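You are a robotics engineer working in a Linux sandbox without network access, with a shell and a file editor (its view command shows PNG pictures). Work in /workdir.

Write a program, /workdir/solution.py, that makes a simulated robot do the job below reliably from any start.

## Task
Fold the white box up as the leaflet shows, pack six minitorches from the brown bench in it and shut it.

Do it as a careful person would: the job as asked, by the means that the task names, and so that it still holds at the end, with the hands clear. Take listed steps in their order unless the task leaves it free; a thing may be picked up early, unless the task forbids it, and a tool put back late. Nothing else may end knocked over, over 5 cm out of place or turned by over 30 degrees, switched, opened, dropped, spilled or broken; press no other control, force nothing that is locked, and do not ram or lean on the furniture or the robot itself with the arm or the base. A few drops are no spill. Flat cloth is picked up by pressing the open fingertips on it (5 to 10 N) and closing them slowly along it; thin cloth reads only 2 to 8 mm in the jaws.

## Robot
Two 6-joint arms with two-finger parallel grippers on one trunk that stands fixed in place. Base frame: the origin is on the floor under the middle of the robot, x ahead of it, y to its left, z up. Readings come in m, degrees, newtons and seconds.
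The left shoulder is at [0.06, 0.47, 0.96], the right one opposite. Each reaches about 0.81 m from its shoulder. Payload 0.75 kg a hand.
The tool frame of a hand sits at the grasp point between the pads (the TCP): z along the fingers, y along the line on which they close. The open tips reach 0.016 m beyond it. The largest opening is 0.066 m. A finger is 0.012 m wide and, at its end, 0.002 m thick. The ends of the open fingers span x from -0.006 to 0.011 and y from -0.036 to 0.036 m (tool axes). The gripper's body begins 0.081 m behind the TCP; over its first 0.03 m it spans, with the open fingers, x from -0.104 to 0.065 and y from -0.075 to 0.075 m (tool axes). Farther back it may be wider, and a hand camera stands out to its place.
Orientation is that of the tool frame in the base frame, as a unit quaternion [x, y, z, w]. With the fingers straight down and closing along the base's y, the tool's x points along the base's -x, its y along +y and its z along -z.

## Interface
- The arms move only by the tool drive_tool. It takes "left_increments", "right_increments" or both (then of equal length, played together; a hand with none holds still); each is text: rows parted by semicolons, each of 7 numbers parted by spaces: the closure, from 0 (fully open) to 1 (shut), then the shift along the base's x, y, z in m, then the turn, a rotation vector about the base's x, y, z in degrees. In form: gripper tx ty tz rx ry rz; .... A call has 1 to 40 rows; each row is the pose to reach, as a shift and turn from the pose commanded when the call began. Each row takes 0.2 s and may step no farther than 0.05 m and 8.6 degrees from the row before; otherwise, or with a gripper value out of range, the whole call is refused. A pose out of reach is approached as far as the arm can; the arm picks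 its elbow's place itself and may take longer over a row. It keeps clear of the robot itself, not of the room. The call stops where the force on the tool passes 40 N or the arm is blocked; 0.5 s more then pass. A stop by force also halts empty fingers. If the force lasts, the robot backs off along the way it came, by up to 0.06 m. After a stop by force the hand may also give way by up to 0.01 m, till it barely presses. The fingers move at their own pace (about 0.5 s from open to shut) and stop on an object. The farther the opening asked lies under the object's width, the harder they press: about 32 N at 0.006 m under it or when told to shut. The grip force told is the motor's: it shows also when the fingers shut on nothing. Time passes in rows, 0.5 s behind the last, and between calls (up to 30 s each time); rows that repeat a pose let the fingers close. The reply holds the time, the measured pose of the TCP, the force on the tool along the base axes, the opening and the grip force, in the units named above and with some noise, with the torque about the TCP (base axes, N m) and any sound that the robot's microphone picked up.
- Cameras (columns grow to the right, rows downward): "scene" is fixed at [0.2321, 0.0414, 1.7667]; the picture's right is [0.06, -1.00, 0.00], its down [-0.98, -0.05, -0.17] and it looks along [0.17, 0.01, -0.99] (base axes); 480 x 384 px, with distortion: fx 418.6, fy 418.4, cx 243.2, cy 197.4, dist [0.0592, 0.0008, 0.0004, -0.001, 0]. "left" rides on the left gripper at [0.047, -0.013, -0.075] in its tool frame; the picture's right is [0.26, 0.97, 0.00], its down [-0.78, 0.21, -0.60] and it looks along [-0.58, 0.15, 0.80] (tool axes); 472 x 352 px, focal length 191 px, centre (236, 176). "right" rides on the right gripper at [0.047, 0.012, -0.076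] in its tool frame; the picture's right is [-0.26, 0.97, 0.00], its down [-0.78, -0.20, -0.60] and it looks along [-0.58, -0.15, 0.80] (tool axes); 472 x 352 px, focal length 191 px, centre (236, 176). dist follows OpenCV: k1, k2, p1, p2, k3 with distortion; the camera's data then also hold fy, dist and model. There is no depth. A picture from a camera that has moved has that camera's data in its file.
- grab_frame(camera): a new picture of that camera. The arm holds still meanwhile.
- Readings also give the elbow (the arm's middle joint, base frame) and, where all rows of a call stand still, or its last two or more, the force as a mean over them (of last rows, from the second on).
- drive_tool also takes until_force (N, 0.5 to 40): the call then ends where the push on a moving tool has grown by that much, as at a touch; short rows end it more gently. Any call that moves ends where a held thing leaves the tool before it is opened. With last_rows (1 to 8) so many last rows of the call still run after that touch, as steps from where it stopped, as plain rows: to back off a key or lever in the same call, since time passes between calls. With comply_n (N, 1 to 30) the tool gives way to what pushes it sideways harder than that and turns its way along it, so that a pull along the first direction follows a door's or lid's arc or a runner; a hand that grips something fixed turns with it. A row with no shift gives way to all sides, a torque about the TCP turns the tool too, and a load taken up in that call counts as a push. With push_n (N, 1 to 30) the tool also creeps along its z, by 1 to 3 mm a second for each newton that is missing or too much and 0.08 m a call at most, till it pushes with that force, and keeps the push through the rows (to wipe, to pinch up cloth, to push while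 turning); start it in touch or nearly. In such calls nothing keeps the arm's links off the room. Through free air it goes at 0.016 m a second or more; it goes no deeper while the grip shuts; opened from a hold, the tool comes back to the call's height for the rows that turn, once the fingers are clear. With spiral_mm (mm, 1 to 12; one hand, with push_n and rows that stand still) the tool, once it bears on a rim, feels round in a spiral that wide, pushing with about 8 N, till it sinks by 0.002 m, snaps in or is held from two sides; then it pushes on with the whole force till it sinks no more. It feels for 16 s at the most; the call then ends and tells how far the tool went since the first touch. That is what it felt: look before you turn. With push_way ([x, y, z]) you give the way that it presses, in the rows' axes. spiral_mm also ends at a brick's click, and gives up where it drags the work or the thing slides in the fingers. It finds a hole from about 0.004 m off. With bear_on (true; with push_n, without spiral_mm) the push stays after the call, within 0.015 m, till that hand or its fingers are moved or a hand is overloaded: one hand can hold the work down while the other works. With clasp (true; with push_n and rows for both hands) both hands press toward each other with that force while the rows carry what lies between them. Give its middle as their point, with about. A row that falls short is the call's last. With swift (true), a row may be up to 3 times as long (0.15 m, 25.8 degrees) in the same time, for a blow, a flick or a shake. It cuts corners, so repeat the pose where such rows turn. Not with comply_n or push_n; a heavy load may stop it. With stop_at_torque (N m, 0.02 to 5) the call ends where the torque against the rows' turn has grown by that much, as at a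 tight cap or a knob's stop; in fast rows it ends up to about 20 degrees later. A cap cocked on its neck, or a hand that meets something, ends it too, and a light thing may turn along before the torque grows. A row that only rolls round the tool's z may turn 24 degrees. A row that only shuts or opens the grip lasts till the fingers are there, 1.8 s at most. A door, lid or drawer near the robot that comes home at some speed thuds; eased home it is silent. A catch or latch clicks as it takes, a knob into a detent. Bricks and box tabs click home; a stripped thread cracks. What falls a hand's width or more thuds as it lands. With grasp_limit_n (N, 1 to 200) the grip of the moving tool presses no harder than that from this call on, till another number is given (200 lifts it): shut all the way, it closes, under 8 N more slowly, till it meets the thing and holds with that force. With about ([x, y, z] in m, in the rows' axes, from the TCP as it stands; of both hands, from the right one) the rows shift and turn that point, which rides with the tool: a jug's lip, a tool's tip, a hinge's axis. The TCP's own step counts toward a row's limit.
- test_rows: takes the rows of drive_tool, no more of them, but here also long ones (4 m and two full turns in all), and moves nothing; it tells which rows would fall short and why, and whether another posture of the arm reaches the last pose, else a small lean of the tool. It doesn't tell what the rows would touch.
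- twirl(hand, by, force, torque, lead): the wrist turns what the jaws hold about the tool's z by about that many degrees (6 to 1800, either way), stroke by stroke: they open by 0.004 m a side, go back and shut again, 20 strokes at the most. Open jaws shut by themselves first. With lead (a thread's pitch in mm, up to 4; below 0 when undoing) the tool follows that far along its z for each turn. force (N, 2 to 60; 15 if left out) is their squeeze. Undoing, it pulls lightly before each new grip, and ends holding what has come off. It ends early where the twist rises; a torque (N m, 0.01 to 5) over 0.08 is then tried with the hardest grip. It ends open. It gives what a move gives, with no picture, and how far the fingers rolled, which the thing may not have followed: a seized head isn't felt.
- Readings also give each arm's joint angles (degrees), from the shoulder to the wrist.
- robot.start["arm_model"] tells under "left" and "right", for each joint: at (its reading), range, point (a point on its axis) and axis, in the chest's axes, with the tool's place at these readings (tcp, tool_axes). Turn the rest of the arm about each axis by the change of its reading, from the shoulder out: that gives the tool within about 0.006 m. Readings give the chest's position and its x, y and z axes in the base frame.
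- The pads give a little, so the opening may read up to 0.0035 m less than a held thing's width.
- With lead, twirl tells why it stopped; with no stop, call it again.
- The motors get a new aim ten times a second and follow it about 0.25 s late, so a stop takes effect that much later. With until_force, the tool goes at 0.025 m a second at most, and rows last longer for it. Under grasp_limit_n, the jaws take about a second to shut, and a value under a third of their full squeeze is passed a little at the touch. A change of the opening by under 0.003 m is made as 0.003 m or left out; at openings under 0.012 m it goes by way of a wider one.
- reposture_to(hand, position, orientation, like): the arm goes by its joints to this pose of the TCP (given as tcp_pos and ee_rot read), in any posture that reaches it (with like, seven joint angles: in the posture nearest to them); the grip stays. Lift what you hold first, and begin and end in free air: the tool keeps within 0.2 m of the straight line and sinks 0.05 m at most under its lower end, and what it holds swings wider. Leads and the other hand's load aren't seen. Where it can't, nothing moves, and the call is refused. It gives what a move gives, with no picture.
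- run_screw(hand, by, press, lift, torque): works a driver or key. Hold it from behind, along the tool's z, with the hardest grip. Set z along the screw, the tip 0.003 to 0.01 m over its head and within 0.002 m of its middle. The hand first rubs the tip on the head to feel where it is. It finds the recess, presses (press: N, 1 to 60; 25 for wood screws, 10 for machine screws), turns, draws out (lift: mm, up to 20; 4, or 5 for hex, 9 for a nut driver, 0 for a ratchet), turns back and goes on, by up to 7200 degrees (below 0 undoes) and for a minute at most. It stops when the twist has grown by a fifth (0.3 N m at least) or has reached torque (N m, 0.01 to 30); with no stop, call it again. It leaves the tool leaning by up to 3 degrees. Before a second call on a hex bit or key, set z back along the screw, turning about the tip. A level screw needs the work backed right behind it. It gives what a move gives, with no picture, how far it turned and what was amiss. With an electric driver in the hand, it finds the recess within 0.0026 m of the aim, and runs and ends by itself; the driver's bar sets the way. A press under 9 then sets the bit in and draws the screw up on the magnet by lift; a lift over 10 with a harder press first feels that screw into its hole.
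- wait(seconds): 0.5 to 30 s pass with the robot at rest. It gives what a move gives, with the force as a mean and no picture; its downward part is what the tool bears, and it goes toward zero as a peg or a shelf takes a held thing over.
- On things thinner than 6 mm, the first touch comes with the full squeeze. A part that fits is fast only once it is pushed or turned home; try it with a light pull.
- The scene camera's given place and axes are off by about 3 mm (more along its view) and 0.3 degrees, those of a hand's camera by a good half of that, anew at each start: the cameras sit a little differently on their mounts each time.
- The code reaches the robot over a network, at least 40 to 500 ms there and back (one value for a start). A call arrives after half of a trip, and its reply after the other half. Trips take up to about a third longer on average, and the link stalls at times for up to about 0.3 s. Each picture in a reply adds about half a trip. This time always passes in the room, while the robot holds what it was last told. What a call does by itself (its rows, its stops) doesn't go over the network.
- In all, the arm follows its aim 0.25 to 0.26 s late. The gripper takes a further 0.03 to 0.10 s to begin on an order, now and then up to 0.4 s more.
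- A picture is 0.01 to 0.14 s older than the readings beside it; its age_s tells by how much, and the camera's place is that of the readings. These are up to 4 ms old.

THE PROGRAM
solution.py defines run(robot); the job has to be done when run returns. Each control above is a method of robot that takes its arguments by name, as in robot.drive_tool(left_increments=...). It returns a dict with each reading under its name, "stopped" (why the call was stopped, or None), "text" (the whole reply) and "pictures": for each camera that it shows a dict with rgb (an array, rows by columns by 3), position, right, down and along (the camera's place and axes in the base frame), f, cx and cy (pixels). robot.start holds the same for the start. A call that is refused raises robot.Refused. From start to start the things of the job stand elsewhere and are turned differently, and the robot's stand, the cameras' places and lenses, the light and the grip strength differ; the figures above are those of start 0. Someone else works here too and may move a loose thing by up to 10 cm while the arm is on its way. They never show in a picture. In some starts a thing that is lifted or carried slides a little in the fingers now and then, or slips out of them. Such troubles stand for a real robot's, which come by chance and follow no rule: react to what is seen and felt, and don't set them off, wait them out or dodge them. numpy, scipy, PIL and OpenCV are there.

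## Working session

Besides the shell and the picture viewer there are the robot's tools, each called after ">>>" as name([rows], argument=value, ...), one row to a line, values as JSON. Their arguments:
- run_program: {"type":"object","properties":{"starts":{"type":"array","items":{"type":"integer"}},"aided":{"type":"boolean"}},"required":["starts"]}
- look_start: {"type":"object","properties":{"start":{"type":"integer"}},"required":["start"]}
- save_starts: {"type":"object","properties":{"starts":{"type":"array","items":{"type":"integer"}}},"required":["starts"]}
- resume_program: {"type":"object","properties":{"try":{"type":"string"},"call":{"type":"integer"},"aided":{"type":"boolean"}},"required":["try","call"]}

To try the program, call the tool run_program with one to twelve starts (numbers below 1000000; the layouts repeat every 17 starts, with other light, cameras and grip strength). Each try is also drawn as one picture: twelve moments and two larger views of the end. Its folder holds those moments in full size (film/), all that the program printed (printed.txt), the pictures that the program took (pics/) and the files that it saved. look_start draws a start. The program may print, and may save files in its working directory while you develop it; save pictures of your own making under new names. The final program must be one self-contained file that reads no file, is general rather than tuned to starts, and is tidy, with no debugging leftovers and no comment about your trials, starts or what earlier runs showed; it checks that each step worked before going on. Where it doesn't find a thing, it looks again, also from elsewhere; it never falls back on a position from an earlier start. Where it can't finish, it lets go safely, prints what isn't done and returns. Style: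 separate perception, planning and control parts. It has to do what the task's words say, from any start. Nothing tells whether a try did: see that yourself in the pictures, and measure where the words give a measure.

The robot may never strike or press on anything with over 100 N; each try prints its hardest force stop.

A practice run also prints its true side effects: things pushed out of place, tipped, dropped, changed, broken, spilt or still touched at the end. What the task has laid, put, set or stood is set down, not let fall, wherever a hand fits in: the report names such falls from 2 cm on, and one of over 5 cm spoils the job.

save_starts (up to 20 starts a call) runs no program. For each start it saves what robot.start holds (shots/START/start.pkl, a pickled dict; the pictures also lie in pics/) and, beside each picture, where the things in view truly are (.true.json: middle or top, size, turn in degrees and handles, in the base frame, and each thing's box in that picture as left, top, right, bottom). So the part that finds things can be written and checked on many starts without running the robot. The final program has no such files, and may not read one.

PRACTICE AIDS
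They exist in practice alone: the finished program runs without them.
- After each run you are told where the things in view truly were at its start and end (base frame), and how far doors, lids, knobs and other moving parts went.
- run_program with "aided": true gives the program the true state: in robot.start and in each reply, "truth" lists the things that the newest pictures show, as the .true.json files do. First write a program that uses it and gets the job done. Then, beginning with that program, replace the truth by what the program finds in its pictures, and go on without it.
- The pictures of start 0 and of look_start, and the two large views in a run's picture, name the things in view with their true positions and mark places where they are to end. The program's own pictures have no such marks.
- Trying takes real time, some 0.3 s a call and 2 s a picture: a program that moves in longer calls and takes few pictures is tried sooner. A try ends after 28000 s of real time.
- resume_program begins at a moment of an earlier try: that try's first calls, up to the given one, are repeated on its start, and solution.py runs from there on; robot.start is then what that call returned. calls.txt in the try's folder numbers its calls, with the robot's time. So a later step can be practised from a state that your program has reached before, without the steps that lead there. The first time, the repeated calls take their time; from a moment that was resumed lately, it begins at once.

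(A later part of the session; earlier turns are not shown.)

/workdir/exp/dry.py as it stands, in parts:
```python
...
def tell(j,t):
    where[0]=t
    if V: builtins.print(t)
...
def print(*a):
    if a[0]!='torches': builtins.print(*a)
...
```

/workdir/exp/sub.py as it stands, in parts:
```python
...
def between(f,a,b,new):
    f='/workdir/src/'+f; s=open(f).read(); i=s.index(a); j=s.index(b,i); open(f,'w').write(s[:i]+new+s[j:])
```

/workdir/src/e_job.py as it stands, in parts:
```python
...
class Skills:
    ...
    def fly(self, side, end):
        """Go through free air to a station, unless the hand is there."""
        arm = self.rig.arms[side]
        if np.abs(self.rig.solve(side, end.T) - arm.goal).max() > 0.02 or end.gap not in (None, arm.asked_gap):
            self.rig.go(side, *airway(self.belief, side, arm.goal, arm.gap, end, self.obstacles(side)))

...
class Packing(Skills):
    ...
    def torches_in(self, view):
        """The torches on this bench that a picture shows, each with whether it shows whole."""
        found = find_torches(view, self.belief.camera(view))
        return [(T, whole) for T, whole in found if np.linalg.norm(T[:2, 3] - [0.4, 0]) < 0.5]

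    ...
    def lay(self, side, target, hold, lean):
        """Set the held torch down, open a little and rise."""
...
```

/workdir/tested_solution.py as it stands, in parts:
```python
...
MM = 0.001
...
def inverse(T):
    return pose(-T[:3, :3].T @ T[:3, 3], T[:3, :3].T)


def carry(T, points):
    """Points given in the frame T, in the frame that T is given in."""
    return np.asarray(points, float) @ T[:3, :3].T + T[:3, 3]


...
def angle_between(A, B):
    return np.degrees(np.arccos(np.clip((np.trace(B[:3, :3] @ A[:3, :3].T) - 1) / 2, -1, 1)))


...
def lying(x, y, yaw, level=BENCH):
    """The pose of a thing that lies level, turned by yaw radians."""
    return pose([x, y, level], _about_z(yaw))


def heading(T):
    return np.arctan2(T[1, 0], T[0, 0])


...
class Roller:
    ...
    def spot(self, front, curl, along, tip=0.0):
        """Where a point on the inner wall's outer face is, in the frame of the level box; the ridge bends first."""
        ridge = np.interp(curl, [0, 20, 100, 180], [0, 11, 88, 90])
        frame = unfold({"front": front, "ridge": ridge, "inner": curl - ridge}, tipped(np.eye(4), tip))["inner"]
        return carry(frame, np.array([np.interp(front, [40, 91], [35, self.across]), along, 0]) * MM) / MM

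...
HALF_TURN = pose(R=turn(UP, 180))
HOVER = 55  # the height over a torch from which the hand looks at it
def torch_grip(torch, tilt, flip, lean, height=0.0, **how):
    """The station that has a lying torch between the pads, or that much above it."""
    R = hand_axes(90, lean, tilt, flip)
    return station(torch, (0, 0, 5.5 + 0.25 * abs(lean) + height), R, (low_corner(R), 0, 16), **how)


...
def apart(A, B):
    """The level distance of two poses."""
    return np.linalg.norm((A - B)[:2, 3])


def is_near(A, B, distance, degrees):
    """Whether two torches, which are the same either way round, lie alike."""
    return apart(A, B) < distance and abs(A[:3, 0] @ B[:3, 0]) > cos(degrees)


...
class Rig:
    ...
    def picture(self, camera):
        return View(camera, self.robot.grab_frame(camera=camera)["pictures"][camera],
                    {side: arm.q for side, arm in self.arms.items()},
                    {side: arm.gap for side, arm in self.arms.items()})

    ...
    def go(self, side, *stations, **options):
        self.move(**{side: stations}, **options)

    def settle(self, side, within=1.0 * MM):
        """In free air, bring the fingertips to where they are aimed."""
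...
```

View /workdir/v/a.png

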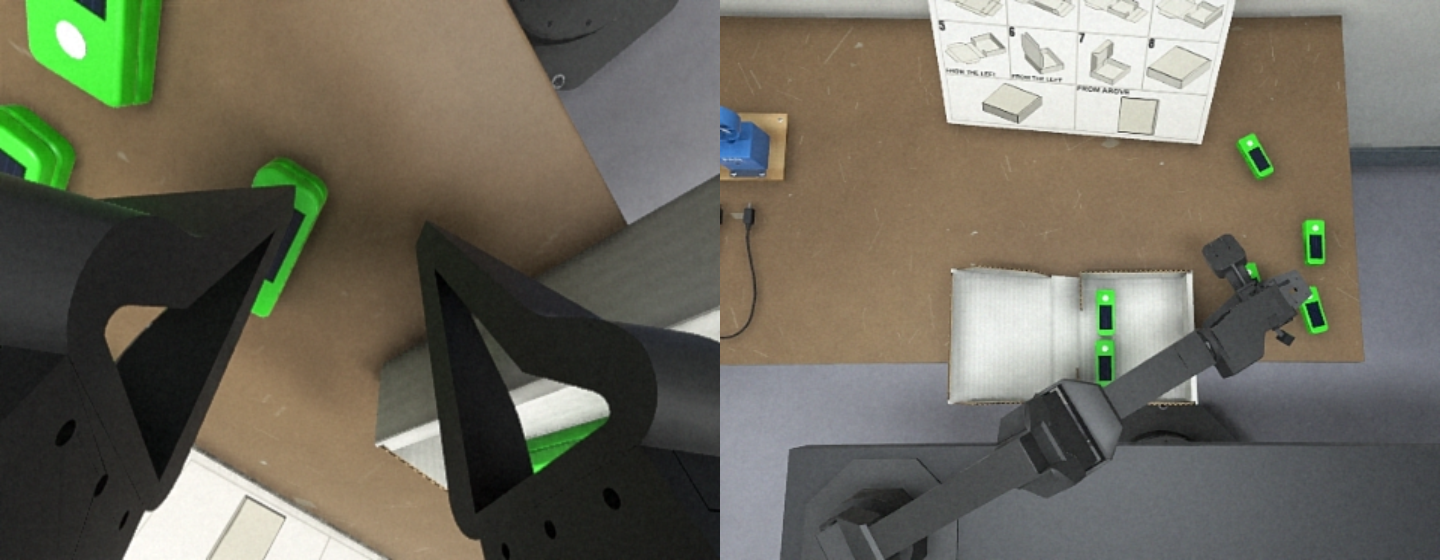

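```bash
cd /workdir && sed -n 540,640p solution.py; cat mk.sh final.sh; cat exp/sub.py | head -30; ls src
```

```text
    brown = (warmer > 0.12) & (outer[..., 1] < 1.15 * outer[..., 0])
    bluer = outer[..., 2] / (outer[..., 1] + 1) > 1.09 * inner[..., 2] / (inner[..., 1] + 1)
    floor = bluer & (outer[..., 1] < 0.8 * inner[..., 1])
    return (brown | floor) & (inner.min(-1) > 50) & (inner.max(-1) < 1.6 * inner.min(-1)) & (outer[..., 0] > 30)


def match_outline(view, camera, frames, screens, radius):
    """Those points of box_outline that are found within a radius (pixels), with the pixels at which they are found.

    Also gives how many should have been found: all but those that the light or the background may wash out.
    """
    owner, flat, pixels, normals, blur = box_outline(view, camera, frames, screens)
    found = view.steps(pixels, normals, radius, pallor, card_ends)
    seen = pixels + normals * np.nan_to_num(found)[:, None]
    good = np.isfinite(found) & (first_hits(screens, camera[:3, 3], view.rays(camera, seen - 3 * normals))[0] < 0)
    within, beyond = view.colours(pixels - 2.5 * normals), view.colours(pixels + 3.5 * normals)
    card = np.nanmedian(within[good], 0) if good.any() else np.zeros(3)
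    telling = good | card_ends(card, within) | (beyond > 0.72 * card).all(1) | card_ends(within, beyond)
    return [values[good] for values in (owner, flat, seen, normals, blur)], max(telling.sum(), len(good) / 3)


def surfaces(view):
    """For each pixel: 1 where it is pale like card, -1 where it is brown like the bench, else 0."""
    rgb = cv2.GaussianBlur(view.rgb, (0, 0), 0.7) + 5
    warm, green, low = rgb[..., 0] / rgb[..., 2], rgb[..., 1] / np.sqrt(rgb[..., 0] * rgb[..., 2]), rgb.min(-1)
    white = np.percentile(low, 99.5)
    bright = (low > 0.7 * white) & (rgb.max(-1) < 252)
    if not bright.any():
        return np.zeros_like(low)
    warm, green = np.log(warm / np.median(warm[bright])), np.abs(np.log(green / np.median(green[bright])))
    card = (np.abs(warm) < 0.15) & (green < 0.08) & (low > 0.42 * white)
    bench = (warm > 0.22) & (warm < 0.95) & (green < 0.13) & (rgb[..., 0] > 0.16 * white)
    return card.astype(np.float32) - bench


def find_box(view, camera, angles, near, yaws):
    """The pose, turned by one of the yaws, at which the box's silhouette best parts card from bench."""
    cell, half = 4 * MM, 100
    xs, ys = near[0] + cell * np.arange(-half - 70, half + 71), near[1] + cell * np.arange(-half - 90, half + 91)
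    grid = np.stack([*np.meshgrid(xs, ys, indexing="ij"), np.full((len(xs), len(ys)), BENCH)], -1)
    pixels = view.pixels(camera, grid).astype(np.float32) - 0.5
    top = cv2.remap(surfaces(view), pixels[..., 0], pixels[..., 1], cv2.INTER_LINEAR)
    eye, found = camera[:3, 3], []
    for yaw in yaws:
        shape = np.zeros((2 * half + 1, 2 * half + 1), np.uint8)
        for name, frame in unfold(angles, lying(*near, yaw)).items():
            rays = carry(frame, PANELS[name].solid.corners) - eye
            spots = (eye + rays * (BENCH - eye[2]) / rays[:, 2:])[:, :2]
            cells = np.int32(16 * ((spots - near) / cell + half))[:, ::-1].copy()
            cv2.fillConvexPoly(shape, cv2.convexHull(cells), 1, shift=4)
        band = np.ones((7, 7), np.uint8)
        inside, ring = shape - cv2.erode(shape, band), cv2.dilate(shape, band) - shape
        template = (0.15 * shape + inside - 1.3 * ring).astype(np.float32)
        scores = cv2.matchTemplate(top, template, cv2.TM_CCORR) / np.abs(template).sum()
        i, j = np.unravel_index(scores.argmax(), scores.shape)
        found.append((scores[i, j], xs[i + half], ys[j + half], yaw))
    return lying(*max(found)[1:])


def find_torches(view, camera):
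    """The poses of the torches in a picture, each with whether it shows whole; dark panels tell touching ones apart."""
    eye, middle = camera[:3, 3], BENCH + 10 * MM
    ways = np.array([[cos(a), sin(a)] for a in range(0, 360, 10)])

    def flatten(rays):
        """Where rays pass the height of a torch's middle."""
        return (eye + rays * (middle - eye[2]) / rays[:, 2:])[:, :2]

    def fit(spots):
        """The pose at which a torch's silhouette reaches as far as the spots in every direction."""
        reach = (spots @ ways.T).max(0)

        def misfit(x):
            return ((flatten(carry(lying(*x[:3]), TORCH.corners) - eye) @ ways.T).max(0) + x[3] - reach) / MM

        centre, (length, width), degrees = cv2.minAreaRect(np.float32(spots / MM))
        x = np.array([*np.array(centre) * MM, np.radians(degrees + 90 * (length < width)), 0])
        for scale in (4, 1.5):
            x, _ = robust_fit(misfit, x, np.diag([1, 1, 1, 1 / (0.3 * MM) ** 2]), x * [1, 1, 1, 0], scale, 1.0)
        return lying(*x[:3]), np.sqrt(np.mean(misfit(x) ** 2)) < 3

    def spots_of(mask):
        rays = view.rays(camera, (np.argwhere(mask)[:, ::-1] + 0.5) / 2)
        return flatten(rays[rays[:, 2] < -0.15])

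    def area(spots):
        return cv2.contourArea(cv2.convexHull(np.float32(spots / MM))) if len(spots) > 30 else 0

    def parts(mask):
        count, labels = cv2.connectedComponents(np.uint8(mask))
        return [labels == k for k in range(1, count) if (labels == k).sum() > 60]

    def off_panel(spots, panel):
        centre, sides, degrees = cv2.minAreaRect(np.float32(panel / MM))
        along = (spots / MM - centre) @ _about_z(np.radians(degrees + 90 * (sides[0] < sides[1])))[:2, :2]
        return (np.abs(along) / [38, 15]).max(1)

    def panels_in(green):
        """The spots of each solar panel within a patch of green."""
        corners = cv2.convexHull(np.int32(np.argwhere(green)[:, ::-1]))
        hull = cv2.fillConvexPoly(np.zeros(green.shape, np.uint8), corners, 1) > 0
#!/bin/sh
# mk.sh first last [run-prefix]  (steps first..last-1; from that run's mark) ; or mk.sh eN run mark
cd /workdir; cat src/[a-f]_*.py exp/dev.py > solution.py
case $1 in e*) cat exp/$1.py >> solution.py; R=$2; M=$3;; *) echo "def main(robot): steps(robot,$1,$2)" >> solution.py; R=$3; M=$1;; esac
if [ -n "$R" ]; then f=$(ls runs/$R*/mark_$M.pkl); echo "STATE='$(base64 -w0 $f)'" >> solution.py; grep "MARK $M " $(dirname $f)/trace.txt; echo $f; else echo "STATE=None" >> solution.py; fi
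python3 -m py_compile solution.py
#!/bin/sh
# final.sh : the finished program, without the harness
cd /workdir; cat src/[a-f]_*.py | grep -v '#dev$' > solution.py; python3 -m py_compile solution.py; cp solution.py final.py; wc -l solution.py
def sub(f,a,b):
    f='/workdir/src/'+f if not f.startswith(('/','exp')) else f
    s=open(f).read(); assert s.count(a)==1,(f,a[:60],s.count(a)); open(f,'w').write(s.replace(a,b))
def between(f,a,b,new):
    f='/workdir/src/'+f; s=open(f).read(); i=s.index(a); j=s.index(b,i); open(f,'w').write(s[:i]+new+s[j:])
a_geom.py
b_see.py
c_plan.py
d_ctl.py
e_job.py
```

```bash
cd /workdir && grep -n "^class \|^def \|    def " src/d_ctl.py src/e_job.py | head -120; sed -n '/^def run/,$p' src/e_job.py; sed -n '/    def picture/,/^    def [a-z_]*(/p' src/d_ctl.py
```

```text
src/d_ctl.py:12:def servo_lag(chain, q):
src/d_ctl.py:20:class Arm:
src/d_ctl.py:23:    def __init__(self, side, start):
src/d_ctl.py:31:    def restart(self, command=None):
src/d_ctl.py:39:    def holding(self):
src/d_ctl.py:43:    def lead(self, q, push, point):
src/d_ctl.py:52:    def correct(self):
src/d_ctl.py:60:    def spell(self, rows, final):
src/d_ctl.py:75:class Rig:
src/d_ctl.py:78:    def __init__(self, robot):
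src/d_ctl.py:86:    def _take(self, reply):
src/d_ctl.py:93:    def squeeze(self, side):
src/d_ctl.py:96:    def force(self, side):
src/d_ctl.py:99:    def tool(self, side):
src/d_ctl.py:103:    def aimed(self, side):
src/d_ctl.py:107:    def error(self, side):
src/d_ctl.py:111:    def picture(self, camera):
src/d_ctl.py:116:    def anchor(self, side, T):
src/d_ctl.py:122:    def solve(self, side, T):
src/d_ctl.py:129:    def _swing(self, side, q, end):
src/d_ctl.py:138:    def _rows_needed(last, station):
src/d_ctl.py:144:    def _line(self, side, last, station, count):
src/d_ctl.py:149:    def _present(self, side):
src/d_ctl.py:152:    def track(self, side, stations, counts=None):
src/d_ctl.py:168:    def _drive(self, parts, options):
src/d_ctl.py:178:    def play(self, tracks, unbroken=False, **options):
src/d_ctl.py:199:    def move(self, left=None, right=None, **options):
src/d_ctl.py:206:    def duet(self, left, right, **options):
src/d_ctl.py:212:    def go(self, side, *stations, **options):
src/d_ctl.py:215:    def settle(self, side, within=1.0 * MM):
src/e_job.py:25:def combinations(*choices):
src/e_job.py:29:class Skills:
src/e_job.py:32:    def __init__(self, rig):
src/e_job.py:36:    def box(self):
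src/e_job.py:39:    def obstacles(self, side):
src/e_job.py:46:    def best_flip(self, side, way):
src/e_job.py:50:    def fly(self, side, end):
src/e_job.py:56:    def view_from(self, camera, lookout):
src/e_job.py:65:    def begin(self):
src/e_job.py:78:    def survey(self):
src/e_job.py:86:    def sight(self, side):
src/e_job.py:95:    def approach(self, side, way):
src/e_job.py:106:    def check_grip(self, side, what, least=1.0, most=7.0):
src/e_job.py:110:    def grasp(self, side, stations, what, least=1.0, most=7.0, limit=200):
src/e_job.py:121:    def feel_front_wall(self):
src/e_job.py:126:    def release(self, side, gap=30, away=80):
src/e_job.py:132:    def back_off(self):
src/e_job.py:142:    def carry_out(self, what, act, is_done):
src/e_job.py:160:    def take_side(self, names, places, tilts, goal):
src/e_job.py:162:        def extremes(option):
src/e_job.py:171:        def grip(box, **how):
src/e_job.py:174:        def way():
src/e_job.py:183:    def bring_box(self, goal):
src/e_job.py:197:class Folding(Skills):
src/e_job.py:207:    def __init__(self, rig):
src/e_job.py:213:    def flat_sides(self):
src/e_job.py:216:    def plan_lever(self, names):
src/e_job.py:221:    def pinch_edge(self, lever, rest, lean):
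src/e_job.py:236:    def stroke(self, lever, rest):
src/e_job.py:256:    def crease(self, name):
src/e_job.py:278:    def leave_side(self, lever):
src/e_job.py:285:    def fold_sides(self):
src/e_job.py:287:        def place(flat):
src/e_job.py:304:    def hold_down(self, spot, R):
src/e_job.py:311:    def ear_way(self, name, flip):
src/e_job.py:317:        def at(degrees, **how):
src/e_job.py:328:    def fold_ear(self, name):
src/e_job.py:354:    def is_rolled(self):
src/e_job.py:358:    def hold_for_front(self, place):
src/e_job.py:368:    def raise_front(self):
src/e_job.py:394:    def roll_front(self):
src/e_job.py:416:    def lower_inner_wall(self, roller):
src/e_job.py:430:    def pinch_inner_wall(self, roller):
src/e_job.py:443:    def seat_tabs(self, roller):
src/e_job.py:462:    def press_ridge(self):
src/e_job.py:466:        def way(option):
src/e_job.py:479:    def take_front(self):
src/e_job.py:487:        def grip(box, **how):
src/e_job.py:490:        def way():
src/e_job.py:497:    def raise_lid(self):
src/e_job.py:502:        def way(option):
src/e_job.py:522:    def bend(self, name, grip, options, cost, most):
src/e_job.py:529:        def place(option):
src/e_job.py:532:        def points(option):
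src/e_job.py:535:        def way(option, box):
src/e_job.py:536:            def at(degrees, **how):
src/e_job.py:568:    def fold_wing(self, name):
src/e_job.py:573:    def fold_flap(self):
src/e_job.py:577:class Packing(Skills):
src/e_job.py:580:    def __init__(self, rig):
src/e_job.py:584:    def is_inside(self, torch):
src/e_job.py:587:    def is_as_laid(self, torch):
src/e_job.py:590:    def torches_in(self, view):
src/e_job.py:595:    def loose_torches(self, count):
src/e_job.py:605:    def packed_torches(self):
src/e_job.py:611:    def pick(self, side, torch, hold, lean):
src/e_job.py:633:    def lay(self, side, target, hold, lean):
src/e_job.py:642:    def transfer(self, side, torch, plan):
src/e_job.py:672:    def move(self, torch, targets, points):
src/e_job.py:682:    def points_without(self, torch, torches):
src/e_job.py:687:    def in_the_way(torches):
src/e_job.py:692:    def has_room(self):
src/e_job.py:695:    def make_room(self):
src/e_job.py:709:    def next_place(self, others):
src/e_job.py:715:    def pack_one(self, torch, packed, loose):
src/e_job.py:726:    def is_packed(self):
src/e_job.py:729:    def pack(self):
src/e_job.py:749:class Shutting(Skills):
src/e_job.py:757:    def __init__(self, rig):
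src/e_job.py:761:    def slope(self):
src/e_job.py:765:    def is_shut(self):
src/e_job.py:768:    def hook_way(self, flip):
src/e_job.py:773:    def push_way(self, flip):
src/e_job.py:789:    def lay_lid_over(self):
src/e_job.py:808:    def tuck_flap(self, flip):
src/e_job.py:830:    def press_lid(self, flip):
src/e_job.py:846:    def shut(self):
src/e_job.py:861:def steps_of(rig):
src/e_job.py:865:    def folded(name, least):
src/e_job.py:868:    def fold_in(names, act, least):
def run(robot):
    rig = Rig(robot)
    skills, steps = Skills(rig), steps_of(rig)
    try:
        skills.begin()
        while steps:
            skills.carry_out(*steps[0])
            del steps[0]
        print("The box is folded, packed and shut.")
    except rig.troubles as trouble:
        print("Giving up: %s. Not done: %s." % (trouble, "; ".join(what for what, _, _ in steps)))
        skills.back_off()
    for side in HANDS:
        try:
            skills.fly(side, PARK[side])
        except rig.troubles as trouble:
            print("The %s hand is not parked: %s." % (side, trouble))
    def picture(self, camera):
        return View(camera, self.robot.grab_frame(camera=camera)["pictures"][camera],
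                    {side: arm.q for side, arm in self.arms.items()},
                    {side: arm.gap for side, arm in self.arms.items()})

    def anchor(self, side, T):
```

```bash
cd /workdir && sed -n 640,665p solution.py; sed -n 1,160p src/e_job.py; sed -n 608,672p src/e_job.py; cat exp/dev.py; sed -n 858,895p src/e_job.py
```

```text
        hull = cv2.fillConvexPoly(np.zeros(green.shape, np.uint8), corners, 1) > 0
        dark = hull & (rgb[..., 1] < 0.45 * np.median(rgb[green, 1])) & (rgb[..., 2] > 0.85 * rgb[..., 0])
        patches = parts(cv2.morphologyEx(np.uint8(dark), cv2.MORPH_OPEN, np.ones((3, 3))))
        return [spots for spots in map(spots_of, patches) if area(spots) > 250]

    rgb = cv2.resize(view.rgb, None, fx=2, fy=2, interpolation=cv2.INTER_LINEAR) + 8
    found = []
    for green in parts(rgb[..., 1] > 1.45 * np.maximum(rgb[..., 0], rgb[..., 2])):
        spots = spots_of(green)
        panels, groups = panels_in(green) if area(spots) > 3600 else [], [spots]
        if len(panels) > 1:
            owner = np.argmin([off_panel(spots, panel) for panel in panels], 0)
            groups = [spots[owner == k] for k in range(len(panels))]
        found += [fit(group) for group in groups if area(group) > 400]
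    return found


class Belief:
    """One Gaussian estimate of the box's pose and creases, the arms' errors and the scene camera's error."""

    def __init__(self, chains):
        self.chains = chains
        self.mounts = dict(MOUNT)
        spread = {"box": [0.02, 0.02, 0.1], "creases": [1e-4] * len(CREASES),
                  "scene": [3 * MM, 3 * MM, 6 * MM, 0.005, 0.005, 0.005]}
        for side in HANDS:


# ======================================================================================
# The job
# ======================================================================================

TORCHES = 6
TRIES = 6
SIDES = ("near side", "far side")
FLIPS = (1, -1)

# Where the box is taken so that the arms reach their work: for the ears, and for all that follows.
EAR_PLACE, ROLL_PLACE = lying(0.385, 0.23, 0), lying(0.335, 0.12, 0)
PARK = {side: gaze([0.26, 0.52 * sign, 1.05], 0) for side, sign in zip(HANDS, (1, -1))}

# A lookout is a camera and the station of its hand.
SCENE = ("scene", None)
OVER_BOX = ("left", gaze([0.29, 0.125, 1.05], 0))
BEFORE_BOX = ("right", gaze([0.32, -0.08, 1.03], 90, 6))
BOX_LOOKOUTS = [("left", gaze([0.29, 0.2, 1.03], 0)), SCENE, ("left", gaze([0.38, 0.33, 1.12], -90, 6)), BEFORE_BOX]
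TORCH_LOOKOUTS = [SCENE, ("right", gaze([0.4, -0.25, 1.09], 90, 6)), ("right", gaze([0.32, -0.13, 1.1], 0, 6)),
                  ("left", gaze([0.3, 0.16, 1.08], -45, 6))]


def combinations(*choices):
    return list(itertools.product(*choices))


class Skills:
    """What all parts of the job share: looking for the box, getting about, letting go and trying again."""

    def __init__(self, rig):
        self.rig, self.belief = rig, rig.belief
        self.poor_views = []

    def box(self):
        return self.belief.box()

    def obstacles(self, side):
        """Points on the box and on the other arm."""
        other = other_hand(side)
        arm = self.rig.arms[other]
        bodies = arm_bodies(arm.chain, arm.q, self.rig.tool(other), arm.gap)[:-1]
        return np.concatenate([rim_points(self.belief.frames()), body_points(bodies)])

    def best_flip(self, side, way):
        """Which way round a hand has more room for the stations that way(flip) gives."""
        return max(FLIPS, key=lambda flip: room_along(self.belief, side, way(flip)))

    def fly(self, side, end):
        """Go through free air to a station, unless the hand is there."""
        arm = self.rig.arms[side]
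        if np.abs(self.rig.solve(side, end.T) - arm.goal).max() > 0.02 or end.gap not in (None, arm.asked_gap):
            self.rig.go(side, *airway(self.belief, side, arm.goal, arm.gap, end, self.obstacles(side)))

    def view_from(self, camera, lookout):
        """A picture from a lookout, with what other hands there are out of the way."""
        for side in HANDS:
            if side != camera:
                self.fly(side, PARK[side])
        if lookout:
            self.fly(camera, lookout)
        return self.rig.picture(camera)

    def begin(self):
        """Learn how the hands' cameras sit, clear the view and find the box, however it lies."""
        rig = self.rig
        for side in HANDS:
            self.belief.mounts[side] = find_mount(View(side, rig.robot.start["pictures"][side]))
            with contextlib.suppress(rig.robot.Refused):
                rig.anchor(side, PARK[side].T)
        self.belief.place_box(EAR_PLACE)
        if not any(self.belief.search(self.view_from(*lookout), 180) for lookout in (SCENE, *BOX_LOOKOUTS)):
            raise Trouble("the box is not to be seen")
        self.belief.follow(self.view_from(*BEFORE_BOX))
        self.survey()

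    def survey(self):
        """Find the box, from one lookout after another."""
        for lookout in BOX_LOOKOUTS * 2:
            view = self.view_from(*lookout)
            if self.belief.follow(view) or self.belief.search(view, 60):
                return
        raise Trouble("the box is not to be seen")

    def sight(self, side):
        """Check the box's place with a hand's camera; where that fails even after a survey, the survey counts."""
        rig, q = self.rig, self.rig.arms[side].q
        if any(self.belief.follow(rig.picture(side)) for _ in range(2)):
            return
        if not any(np.abs(q - poor).max() < 0.15 for poor in self.poor_views):
            self.poor_views.append(q)
            raise Trouble("the box is not seen where it was")

    def approach(self, side, way):
        """Fly to the first of the stations that way() gives and look; gives the stations as they then are."""
        for _ in range(3):
            first = way()[0]
            self.fly(side, first)
            self.sight(side)
            stations = way()
            if np.linalg.norm((stations[0].T - first.T)[:3, 3]) < 0.012:
                break
        return stations

    def check_grip(self, side, what, least=1.0, most=7.0):
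        if not least < self.rig.arms[side].gap / MM < most:
            raise Trouble("the %s hand does not hold the %s" % (side, what))

    def grasp(self, side, stations, what, least=1.0, most=7.0, limit=200):
        """Go to a grip and make sure of it; fingers that have stopped short on slanting card are shut anew."""
        rig = self.rig
        rig.go(side, *stations, grasp_limit_n=limit)
        for _ in range(2):
            if rig.squeeze(side) < 10:
                self.tell("slack")  #dev
                rig.go(side, drawn_back(stations[-1], 0, rig.arms[side].gap / MM + 5), stations[-1])
        self.tell("took " + what)  #dev
        self.check_grip(side, what, least, most)

    def feel_front_wall(self):
        """Where the front wall keeps the right hand off its aim, the box is taken to be as much farther on."""
        along = self.box()[:3, 1]
        self.belief.shift_box(along * np.clip(self.rig.error("right") @ along, -4 * MM, 4 * MM))

    def release(self, side, gap=30, away=80):
        """Ease off, open and draw the hand back along its fingers."""
        here = Station(self.rig.aimed(side))
        self.rig.go(side, here, drawn_back(here, 0, gap), drawn_back(here, away))
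        self.belief.loosen_box(3 * MM)

    def back_off(self):
        """Let go of everything, whatever the hands were at, and draw them back as far as they can go."""
        for side in HANDS[::-1]:
            if self.rig.tool(side)[2, 3] < BENCH + 0.25:
                for away in (70, 30, 0):
                    with contextlib.suppress(*self.rig.troubles):
                        self.release(side, min(self.rig.arms[side].gap / MM + 18, 66), away)
                        break
        self.belief.loosen_box(0.01)

    def carry_out(self, what, act, is_done):
        """Do a step and check it; after a mishap, let go, look and try again."""
        self.belief.suspects = ()
        for _ in range(TRIES):
            try:
                act()
                self.survey()
                if is_done():
                    return
                print("Not yet done: %s." % what)
            except self.rig.troubles as trouble:
                print("A mishap (%s): %s." % (what, trouble))
                self.back_off()
                self.survey()
            if self.belief.suspects:
                self.belief.weigh([self.view_from(*lookout) for lookout in (SCENE, BEFORE_BOX, BOX_LOOKOUTS[0])])
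        raise Trouble("it did not work in %d tries" % TRIES)

    def take_side(self, names, places, tilts, goal):
            self.survey()
        return [pose([0, 0, CARD]) @ T for T, _ in self.torches_in(view) if self.is_inside(T)]

    def pick(self, side, torch, hold, lean):
        """Look at a torch from near by and grip it; gives where it lay, or None with the hand empty and clear."""
        rig = self.rig
        hover = torch_grip(torch, *hold, lean, HOVER, gap=66)
        self.fly(side, hover)
        near = [(T, whole) for T, whole in self.torches_in(rig.picture(side)) if is_near(T, torch, 0.025, 20)]
        if not near:
            print("! not seen")  #dev
            return None
        best, _ = max(near, key=lambda found: found[1])
        seen = lying(*best[:2, 3], heading(best), torch[2, 3])
        torch = min((seen, seen @ HALF_TURN), key=lambda T: angle_between(T, torch))
        at = functools.partial(torch_grip, torch, *hold, lean)
        rig.go(side, at(24, gap=44))
        rig.settle(side, within=1.5 * MM)
        rig.go(side, at(step=10), at(gap=0, dwell=1), grasp_limit_n=200)
        self.tell("gripped %s %s %s" % (hold, lean, _))  #dev
        if 0.014 < rig.arms[side].gap < 0.034:
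            return torch
        rig.go(side, at(gap=44), hover)
        return None

    def lay(self, side, target, hold, lean):
        """Set the held torch down, open a little and rise."""
        rig, gap = self.rig, self.rig.arms[side].gap / MM + 9
        at = functools.partial(torch_grip, target, *hold, lean)
        rig.settle(side, within=1.5 * MM)
        rig.go(side, at(8, step=15), at(-1, step=4, dwell=1), at(-1, gap=gap, dwell=2))
        self.tell("laid")  #dev
        rig.go(side, at(HOVER + 15, step=15))

    def transfer(self, side, torch, plan):
        """Take up a torch and lay it on its target; after a mishap on the way, it is put back."""
        rig, (hold, lean, target, last_lean), box = self.rig, plan, self.box()
        torch = self.pick(side, torch, hold, lean)
        if torch is None:
            return
        self.laid = [T for T in self.laid if not is_near(box @ T, torch, 0.02, 90)]
        over_wall = self.is_inside(target) != self.is_inside(torch)
        height = 64 if over_wall else 27
        try:
            rig.go(side, torch_grip(torch, *hold, lean, height, step=15),
                   torch_grip(target, *hold, last_lean, height, step=25), unbroken=True)
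            self.tell("carried")  #dev
            if rig.arms[side].gap < 0.012:
                print("A torch has slipped out of the %s hand." % side)
                rig.go(side, drawn_back(Station(rig.tool(side)), 60))
                return
            if over_wall:
                self.sight(side)
                target = self.box() @ inverse(box) @ target
            rig.go(side, torch_grip(target, *hold, last_lean, height))
        except rig.troubles:
            if rig.arms[side].gap > 0.012:
                rig.go(side, torch_grip(torch, *hold, lean, height, step=25))
                self.lay(side, torch, hold, lean)
            raise
        self.lay(side, target, hold, last_lean)
        if self.is_inside(target):
            self.laid.append(inverse(self.box()) @ target)

    def move(self, torch, targets, points):

import pickle, time, builtins, traceback
np.set_printoptions(precision=1,suppress=True,linewidth=200)
NAMES={'left side':'near side','right side':'far side','left back ear':'near back ear','left front ear':'near front ear','right back ear':'far back ear','right front ear':'far front ear','back wall':'back','front wall':'front','wall top':'ridge','inner wall':'inner','lid':'lid','lid flap':'flap','left lid wing':'near wing','right lid wing':'far wing'}
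def print(*a,**k):
    with open('trace.txt','a') as f: builtins.print(*a,file=f)
    if a and str(a[0]).startswith(('TROUBLE','!','A mishap','Not yet','Giving','The ')): builtins.print(*a)
def short(n): return ''.join(w[0] for w in n.split()).upper() if ' ' in n else n
class Rec:
    def __init__(s,robot):
        s.base=0; s.r=robot; s.start=robot.start; s.log=[('start',{},robot.start)]; s.Refused=robot.Refused; s.truth={}; s.tbox=None; s.fresh=set(); s.t=0; s.eat(robot.start)
    def eat(s,r):
        s.t=r.get('time_s',s.t)
        if 'truth' in r: s.fresh=set()
        for t in r.get('truth',[]):
            if t['name']=='white box': s.tbox=t
            elif t['name'].startswith('white box') and 'now' in t: s.truth[NAMES[t['name'][10:]]]=t['now']; s.fresh.add(NAMES[t['name'][10:]])
    def __getattr__(s,n):
        f=getattr(s.r,n)
        def g(**k):
            r=f(**k); s.log.append((n,k,r)); s.eat(r)
            odd=[l for l in r.get('text','').split('\n') if l and not l.startswith(('left_','right_','chest','time','left j','right j','stops so far','truth'))]
            if odd and n!='grab_frame': print('   #%d SAYS'%s.ncalls(),[o[:110] for o in odd])
            return r
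        return g
    def note(s,*a): s.log.append(('note',{},a))
    def ncalls(s): return s.base+sum(1 for l in s.log if l[0] not in('note','start'))
    def save(s):
        for l in s.log:
            if l[0]!='note' and 'pictures' in l[2]:
                for p in l[2]['pictures'].values(): p['rgb']=np.asarray(p['rgb'],np.uint8)
        pickle.dump(s.log,open('log.pkl','wb'))
def truebox(r):
    b=r.tbox
    return '%d %d %d y%d t%d'%(*np.round(np.array(b['centre'])*1000),b['yaw'],b['tilt']) if b else ''
def tell(job,tag):
    rig=job.rig; r=rig.robot; Bi=inverse(rig.belief.box()); o=[]
    for h in HANDS:
        p=carry(Bi@rig.tool(h),TIP)*1000
        if p[2]<250 and abs(p[1])<400: o.append('%s%s e%s g%.1f/%.0f F%.0f'%(h[0],np.round(p).astype(int),np.round(Bi[:3,:3]@rig.error(h)*1000).astype(int),rig.arms[h].gap*1000,rig.squeeze(h),rig.force(h)[2]))
    print('#%d %.0fs'%(r.ncalls(),r.t),tag,*o,'|',truebox(r),' '.join('%s%.0f'%(short(n),a) for n,a in r.truth.items() if abs(a)>2 and n in r.fresh))
Skills.tell=tell
REC=[None]
_observe=Belief.observe
def observe(B,view):
    q,gaps=view.q,view.gaps
    r=REC[0]
    if r is None: return _observe(B,view)
    r.note('belief',view.name,{k:(v.copy() if hasattr(v,'copy') else v) for k,v in B.__dict__.items() if k!='chains'},q,gaps,r.ncalls(),dict(r.truth),r.tbox)
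    ok=_observe(B,view); b=B.x[:3]; t=r.tbox
    err='d(%.0f %.0f %.0f)'%(*(b[:2]-t['centre'][:2])*1000,np.degrees(b[2])-t['yaw']) if t else '(%.0f %.0f %.0f)'%(*b[:2]*1000,np.degrees(b[2]))
    print('  see#%d'%r.ncalls(),view.name,'ok' if ok else 'BAD','%.2f x%.0f'%B.last[:2],B.last[2] if len(B.last[2])>1 else '',err,' '.join('%s%.0f%s'%(short(n),a,'/%.0f'%r.truth[n] if n in r.fresh else '') for n,a in B.angles().items() if abs(a)>2 and B.doubt(n)>0.1))
    return ok
Belief.observe=observe
def mark(rig,name):
    r=rig.robot
    blob=pickle.dumps((rig.__dict__|{'robot':None,'troubles':None,'reply':{k:v for k,v in rig.reply.items() if k not in('pictures','truth')},'arms':{h:a.__dict__|{'chain':a.chain.__dict__} for h,a in rig.arms.items()},'belief':{k:v for k,v in rig.belief.__dict__.items() if k!='chains'}},r.ncalls(),r.truth,r.tbox))
    open('mark_%s.pkl'%name,'wb').write(blob); print('MARK',name,r.ncalls())
def restore(robot):
    import base64
    d,robot.base,robot.truth,robot.tbox=pickle.loads(base64.b64decode(STATE))
    def make(c,d): o=c.__new__(c); o.__dict__.update(d); return o
    arms={h:make(Arm,a|{'chain':make(Chain,a['chain'])}) for h,a in d['arms'].items()}
    return make(Rig,{'clicks':0}|d|{'robot':robot,'troubles':(Trouble,robot.Refused),'arms':arms,'belief':make(Belief,d['belief']|{'chains':{h:a.chain for h,a in arms.items()}})})
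def steps(robot,first=0,last=99):
    rig=restore(robot) if STATE else Rig(robot); skills=Skills(rig)
    if not STATE: skills.begin()
    for k,step in list(enumerate(steps_of(rig)))[first:last]:
        mark(rig,str(k)); print('STEP',k,step[0],'%.0fs'%robot.t); skills.carry_out(*step)
    mark(rig,'end')
    for side in HANDS: skills.fly(side,PARK[side])
    print('The end')
def run(robot):
    r=REC[0]=Rec(robot)
    try: main(r)
    except Trouble as e: print('TROUBLE',e)
    except Exception: print('TROUBLE',traceback.format_exc()[-900:])
    finally: r.save()
            self.belief.follow(self.view_from(*lookout))


def steps_of(rig):
    """The steps of the job in their order: what it is, how it is done, and how it shows to be done."""
    folding, packing, shutting = Folding(rig), Packing(rig), Shutting(rig)

    def folded(name, least):
        return lambda: rig.belief.angle(name) > least

    def fold_in(names, act, least):
        return [("fold in the " + name, functools.partial(act, name), folded(name, least)) for name in names]

    make_room = ("make room for the box", packing.make_room, packing.has_room)
    return [make_room,
            ("fold up the side walls", folding.fold_sides, lambda: not folding.flat_sides()),
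            *fold_in(("far back ear", "far front ear", "near back ear", "near front ear"), folding.fold_ear, 60),
            make_room,
            ("fold up the front wall", folding.raise_front, folded("front", 27)),
            ("roll the inner wall in", folding.roll_front, folding.is_rolled),
            ("raise the back wall and the lid", folding.raise_lid, folded("back", 27)),
            *fold_in(("far wing", "near wing"), folding.fold_wing, 78),
            ("fold in the flap", folding.fold_flap, folded("flap", 55)),
            ("pack six torches", packing.pack, packing.is_packed),
            ("shut the box", shutting.shut, shutting.is_shut)]


def run(robot):
    rig = Rig(robot)
    skills, steps = Skills(rig), steps_of(rig)
    try:
        skills.begin()
        while steps:
            skills.carry_out(*steps[0])
            del steps[0]
        print("The box is folded, packed and shut.")
    except rig.troubles as trouble:
        print("Giving up: %s. Not done: %s." % (trouble, "; ".join(what for what, _, _ in steps)))
```

```bash
cd /workdir && ls runs/*/mark_*.pkl | awk -F/ '{print $2}' | uniq -c | tail -20; sed -n 212,235p src/d_ctl.py; grep -n "def is_near" -A6 src/*.py; ls exp
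```

```text
     16 070_start106
     16 070_start107
     16 070_start108
     16 070_start109
     16 070_start110
     16 070_start111
     13 072_start112
     13 072_start115
     13 072_start122
      4 077_start115
      4 078_start115
     16 079_start10
     16 079_start11
     10 079_start12
     16 079_start5
     16 079_start6
     16 079_start7
      9 079_start8
     16 079_start9
      2 080_start9
    def go(self, side, *stations, **options):
        self.move(**{side: stations}, **options)

    def settle(self, side, within=1.0 * MM):
        """In free air, bring the fingertips to where they are aimed."""
        arm = self.arms[side]
        for _ in range(2):
            if np.linalg.norm(self.error(side)) > within:
                arm.correct()
                self.play({side: [(arm.goal, arm.asked_gap, NO_PUSH, TIP)]})
src/c_plan.py:370:def is_near(A, B, distance, degrees):
src/c_plan.py-371-    """Whether two torches, which are the same either way round, lie alike."""
src/c_plan.py-372-    return apart(A, B) < distance and abs(A[:3, 0] @ B[:3, 0]) > cos(degrees)
calls.py
chk.py
chk2.py
dbg.py
dev.py
dry.py
dry2.py
e1.py
e10.py
e11.py
e12.py
e13.py
e14.py
e15.py
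e16.py
e17.py
e18.py
e19.py
e2.py
e20.py
e21.py
e22.py
e23.py
e24.py
e25.py
e26.py
e27.py
e3.py
e4.py
e5.py
e6.py
e7.py
e8.py
e80.py
e81.py
e82.py
e83.py
e84.py
e9.py
evalsee.py
fake.py
kin.py
lib0.py
off.py
old_clamp.py
old_touching.py
ovl.py
pics.py
raw.py
redo.py
shares.py
stiff.py
sub.py
t1.py
t2.py
t90.py
t91.py
t_lever.py
t_plan.py
t_torch.py
top.py
util.py
wrap.py
zoom.py
```

```bash
cd /workdir && cp -r src src_083 && python3 - <<'E'
import sys; sys.path.insert(0,'exp')
from sub import *
between('e_job.py','    def pick(self, side, torch, hold, lean):','    def lay(self, side, target','''    def spot(self, side, torch, distance, degrees):
        """Where a hand's camera shows a torch that lies about so, or None."""
        found = self.torches_in(self.rig.picture(side))
        near = [(T, whole) for T, whole in found if is_near(T, torch, distance, degrees)]
        print("SPOT", distance, side, [(np.round(carry(inverse(torch), T[:3, 3])[:2] / MM, 1).tolist(), round(np.degrees(np.arccos(min(abs(T[:3, 0] @ torch[:3, 0]), 1))), 1), bool(w)) for T, w in found if apart(T, torch) < 0.045])  #dev
        if not near:
            print("! not seen", distance)  #dev
            return None
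        best, _ = max(near, key=lambda found: found[1])
        seen = lying(*best[:2, 3], heading(best), torch[2, 3])
        return min((seen, seen @ HALF_TURN), key=lambda T: angle_between(T, torch))

    def pick(self, side, torch, hold, lean):
        """Look at a torch from near by and grip it; gives where it lay, or None with the hand empty and clear."""
        rig = self.rig
        hover = torch_grip(torch, *hold, lean, HOVER, gap=66)
        self.fly(side, hover)
        torch = self.spot(side, torch, 0.025, 20)
        if torch is None:
            return None
        at = functools.partial(torch_grip, torch, *hold, lean)
        rig.go(side, at(24, gap=44))
        rig.settle(side, within=1.5 * MM)
        if self.spot(side, torch, 0.015, 20) is None:  # it has been moved meanwhile
            rig.go(side, hover)
            return None
        rig.go(side, at(step=10), at(gap=0, dwell=1), grasp_limit_n=200)
        self.tell("gripped %s %s" % (hold, lean))  #dev
        if 0.014 < rig.arms[side].gap < 0.034:
            return torch
        rig.go(side, at(gap=44), hover)
        return None

''')
E
./mk.sh 0 14
```

```text
(no output)
```

>>> run_program(starts=[141,146,133,124,125,126,127,128,129,130,131,132])

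```text
start 141: the program ran to its end; ended at 1031 s after 409 calls; force stops 0; side effects: none; picture: runs/086_start141/film.png
truly, at the start (base frame, m): white box middle [0.492, 0.245, 0.741], turned -20.0 degrees; minitorch middle [0.541, 0.003, 0.749], turned 2.0 degrees; white box inside top [0.493, 0.246, 0.743], turned -20.0 degrees; minitorch middle [0.641, -0.084, 0.749], turned 27.0 degrees; minitorch middle [0.382, -0.16, 0.749], turned 14.0 degrees; minitorch middle [0.535, -0.083, 0.749], turned 31.0 degrees; minitorch middle [0.493, -0.17, 0.749], turned -2.0 degrees; minitorch middle [0.373, -0.078, 0.749], turned -11.0 degrees; white box left front ear middle [0.336, 0.182, 0.741], turned to -0.0 degrees (shut 90.0, open 0.0); white box front wall middle [0.454, 0.141, 0.741], turned to -0.0 degrees (shut 90.0, open 0.0); white box wall top middle [0.445, 0.115, 0.741], turned to -0.0 degrees (shut 90.0, open 0.0); white box left side middle [0.374, 0.288, 0.741], turned to 0.0 degrees (shut 90.0, open 0.0); white box inner wall middle [0.436, 0.09, 0.741], turned to -0.0 degrees (shut 90.0, open 0.0); white box left back ear middle [0.412, 0.391, 0.741], turned to 0.0 degrees (shut 90.0, open 0.0); white box right front ear middle [0.572, 0.096, 0.741], turned to -0.0 degrees (shut 90.0, open 0.0); white box back wall middle [0.53, 0.349, 0.741], turned to -0.0 degrees (shut 90.0, open 0.0)
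truly, at the end (base frame, m): white box middle [0.338, 0.119, 0.741], turned 0.0 degrees; minitorch middle [0.378, 0.165, 0.752], turned 0.0 degrees; white box inside top [0.338, 0.12, 0.743], turned 0.0 degrees; minitorch middle [0.298, 0.165, 0.752], turned 0.0 degrees; minitorch middle [0.376, 0.125, 0.752], turned 1.0 degrees; minitorch middle [0.296, 0.123, 0.752], turned -1.0 degrees; minitorch middle [0.38, 0.083, 0.752], turned 0.0 degrees; minitorch middle [0.295, 0.081, 0.752], turned -1.0 degrees; white box lid flap middle [0.338, 0.376, 0.878], turned to 68.5 degrees (shut 90.0, open 0.0); white box left lid wing middle [0.241, 0.305, 0.83], turned to 89.7 degrees (shut 90.0, open 0.0); white box lid middle [0.338, 0.313, 0.813], turned to 1.6 degrees (shut 90.0, open 0.0); white box right lid wing middle [0.435, 0.305, 0.83], turned to 89.4 degrees (shut 90.0, open 0.0); white box left back ear middle [0.263, 0.205, 0.766], turned to 83.8 degrees (shut 90.0, open 0.0); white box back wall middle [0.338, 0.226, 0.755], turned to 32.6 degrees (shut 90.0, open 0.0)
truly, parts that move: white box left front ear turns from 90 (shut) to 0 (open) degrees: -0 at the start, -0.1 to 139.3 on the way, 89.6 at the end; white box front wall turns from 90 (shut) to 0 (open) degrees: -0 at the start, -1.2 to 91.6 on the way, 89.4 at the end; white box wall top turns from 90 (shut) to 0 (open) degrees: -0 at the start, -0.2 to 97.7 on the way, 86.3 at the end; white box left side turns from 90 (shut) to 0 (open) degrees: 0 at the start, 0 to 120 on the way, 89 at the end; white box inner wall turns from 90 (shut) to 0 (open) degrees: -0 at the start, -0 to 109.7 on the way, 92.8 at the end; white box left back ear turns from 90 (shut) to 0 (open) degrees: 0 at the start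, 0 to 161.2 on the way, 83.8 at the end; white box right front ear turns from 90 (shut) to 0 (open) degrees: -0 at the start, -0 to 140.4 on the way, 89.6 at the end; white box back wall turns from 90 (shut) to 0 (open) degrees: -0 at the start, -0.3 to 36.2 on the way, 32.6 at the end
The end

start 146: the program ran to its end; ended at 1035 s after 382 calls; force stops 0; side effects: none; picture: runs/086_start146/film.png
truly, at the start (base frame, m): white box middle [0.441, 0.169, 0.741], turned -2.0 degrees; minitorch middle [0.594, -0.131, 0.749], turned -19.0 degrees; white box inside top [0.441, 0.171, 0.743], turned -2.0 degrees; minitorch middle [0.325, -0.145, 0.749], turned 14.0 degrees; minitorch middle [0.563, -0.066, 0.749], turned -7.0 degrees; minitorch middle [0.319, -0.052, 0.749], turned 4.0 degrees; minitorch middle [0.415, -0.059, 0.749], turned -1.0 degrees; minitorch middle [0.457, -0.12, 0.749], turned 10.0 degrees; white box left side middle [0.316, 0.174, 0.741], turned to 0.0 degrees (shut 90.0, open 0.0); white box left front ear middle [0.311, 0.062, 0.741], turned to -0.0 degrees (shut 90.0, open 0.0); white box left back ear middle [0.32, 0.284, 0.741], turned to 0.0 degrees (shut 90.0, open 0.0); white box front wall middle [0.437, 0.058, 0.741], turned to -0.0 degrees (shut 90.0, open 0.0); white box wall top middle [0.436, 0.031, 0.741], turned to -0.0 degrees (shut 90.0, open 0.0); white box back wall middle [0.446, 0.28, 0.741], turned to -0.0 degrees (shut 90.0, open 0.0); white box inner wall middle [0.435, 0.004, 0.741], turned to -0.0 degrees (shut 90.0, open 0.0); white box left lid wing middle [0.335, 0.393, 0.741], turned to 0.0 degrees (shut 90.0, open 0.0)
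truly, at the end (base frame, m): white box middle [0.34, 0.121, 0.741], turned 0.0 degrees; minitorch middle [0.382, 0.167, 0.752], turned 0.0 degrees; white box inside top [0.34, 0.123, 0.743], turned 0.0 degrees; minitorch middle [0.301, 0.165, 0.752], turned 0.0 degrees; minitorch middle [0.381, 0.126, 0.752], turned 1.0 degrees; minitorch middle [0.299, 0.123, 0.752], turned 0.0 degrees; minitorch middle [0.381, 0.083, 0.752], turned 0.0 degrees; minitorch middle [0.3, 0.083, 0.752], turned -1.0 degrees; white box lid flap middle [0.341, 0.376, 0.881], turned to 68.3 degrees (shut 90.0, open 0.0); white box left lid wing middle [0.243, 0.306, 0.832], turned to 88.4 degrees (shut 90.0, open 0.0); white box lid middle [0.341, 0.314, 0.815], turned to 2.3 degrees (shut 90.0, open 0.0); white box right lid wing middle [0.438, 0.306, 0.832], turned to 88.7 degrees (shut 90.0, open 0.0); white box back wall middle [0.341, 0.228, 0.755], turned to 33.1 degrees (shut 90.0, open 0.0); white box left back ear middle [0.266, 0.204, 0.766], turned to 91.2 degrees (shut 90.0, open 0.0)
truly, parts that move: white box left side turns from 90 (shut) to 0 (open) degrees: 0 at the start, 0 to 116.9 on the way, 89 at the end; white box left front ear turns from 90 (shut) to 0 (open) degrees: -0 at the start, -0.1 to 139.8 on the way, 89.6 at the end; white box left back ear turns from 90 (shut) to 0 (open) degrees: 0 at the start, 0 to 160.3 on the way, 91.2 at the end; white box front wall turns from 90 (shut) to 0 (open) degrees: -0 at the start, -1.1 to 91.6 on the way, 89.4 at the end; white box wall top turns from 90 (shut) to 0 (open) degrees: -0 at the start, -0.2 to 97 on the way, 86.5 at the end; white box back wall turns from 90 (shut) to 0 (open) degrees: -0 at the start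, -0.2 to 35.9 on the way, 33.1 at the end; white box inner wall turns from 90 (shut) to 0 (open) degrees: -0 at the start, -0 to 108.7 on the way, 92.6 at the end; white box left lid wing turns from 90 (shut) to 0 (open) degrees: 0 at the start, 0 to 153.3 on the way, 88.4 at the end
The end

start 133: the program ran to its end; ended at 1056 s after 398 calls; force stops 0; side effects: none; picture: runs/086_start133/film.png
truly, at the start (base frame, m): white box middle [0.419, 0.134, 0.741], turned 13.0 degrees; minitorch middle [0.423, -0.244, 0.749], turned 14.0 degrees; white box inside top [0.418, 0.135, 0.743], turned 13.0 degrees; minitorch middle [0.454, -0.142, 0.749], turned 21.0 degrees; minitorch middle [0.312, -0.119, 0.749], turned -27.0 degrees; minitorch middle [0.597, -0.17, 0.749], turned 1.0 degrees; minitorch middle [0.571, -0.249, 0.749], turned 7.0 degrees; minitorch middle [0.318, -0.213, 0.749], turned -2.0 degrees; white box left front ear middle [0.323, -0.005, 0.741], turned to -0.0 degrees (shut 90.0, open 0.0); white box left side middle [0.297, 0.105, 0.741], turned to 0.0 degrees (shut 90.0, open 0.0); white box front wall middle [0.444, 0.026, 0.741], turned to -0.0 degrees (shut 90.0, open 0.0); white box wall top middle [0.451, -0.001, 0.741], turned to -0.0 degrees (shut 90.0, open 0.0); white box inner wall middle [0.457, -0.027, 0.741], turned to -0.0 degrees (shut 90.0, open 0.0); white box left back ear middle [0.271, 0.212, 0.741], turned to 0.0 degrees (shut 90.0, open 0.0); white box back wall middle [0.393, 0.241, 0.741], turned to -0.0 degrees (shut 90.0, open 0.0); white box right front ear middle [0.567, 0.053, 0.741], turned to -0.0 degrees (shut 90.0, open 0.0)
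truly, at the end (base frame, m): white box middle [0.336, 0.118, 0.741], turned 0.0 degrees; minitorch middle [0.376, 0.164, 0.752], turned 1.0 degrees; white box inside top [0.336, 0.119, 0.743], turned 0.0 degrees; minitorch middle [0.295, 0.161, 0.752], turned 0.0 degrees; minitorch middle [0.374, 0.122, 0.752], turned 1.0 degrees; minitorch middle [0.296, 0.12, 0.752], turned -1.0 degrees; minitorch middle [0.376, 0.079, 0.752], turned -1.0 degrees; minitorch middle [0.294, 0.079, 0.752], turned 0.0 degrees; white box lid flap middle [0.335, 0.375, 0.878], turned to 69.2 degrees (shut 90.0, open 0.0); white box left lid wing middle [0.238, 0.304, 0.831], turned to 89.2 degrees (shut 90.0, open 0.0); white box lid middle [0.336, 0.312, 0.813], turned to 1.5 degrees (shut 90.0, open 0.0); white box right lid wing middle [0.433, 0.305, 0.831], turned to 89.6 degrees (shut 90.0, open 0.0); white box back wall middle [0.336, 0.225, 0.755], turned to 32.7 degrees (shut 90.0, open 0.0); white box left back ear middle [0.261, 0.2, 0.766], turned to 90.8 degrees (shut 90.0, open 0.0)
truly, parts that move: white box left front ear turns from 90 (shut) to 0 (open) degrees: -0 at the start, -0.1 to 140 on the way, 89.6 at the end; white box left side turns from 90 (shut) to 0 (open) degrees: 0 at the start, 0 to 118.5 on the way, 89.1 at the end; white box front wall turns from 90 (shut) to 0 (open) degrees: -0 at the start, -0.4 to 91.6 on the way, 89.4 at the end; white box wall top turns from 90 (shut) to 0 (open) degrees: -0 at the start, -0.2 to 97.5 on the way, 87.3 at the end; white box inner wall turns from 90 (shut) to 0 (open) degrees: -0 at the start, -0 to 107.8 on the way, 91.8 at the end; white box left back ear turns from 90 (shut) to 0 (open) degrees: 0 at the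 start, 0 to 159.7 on the way, 90.8 at the end; white box back wall turns from 90 (shut) to 0 (open) degrees: -0 at the start, -0.4 to 35.5 on the way, 32.7 at the end; white box right front ear turns from 90 (shut) to 0 (open) degrees: -0 at the start, -0.4 to 140 on the way, 89.6 at the end
! not seen 0.025
The end

start 124: the program ran to its end; ended at 1141 s after 429 calls; force stops 0; side effects: none; picture: runs/086_start124/film.png
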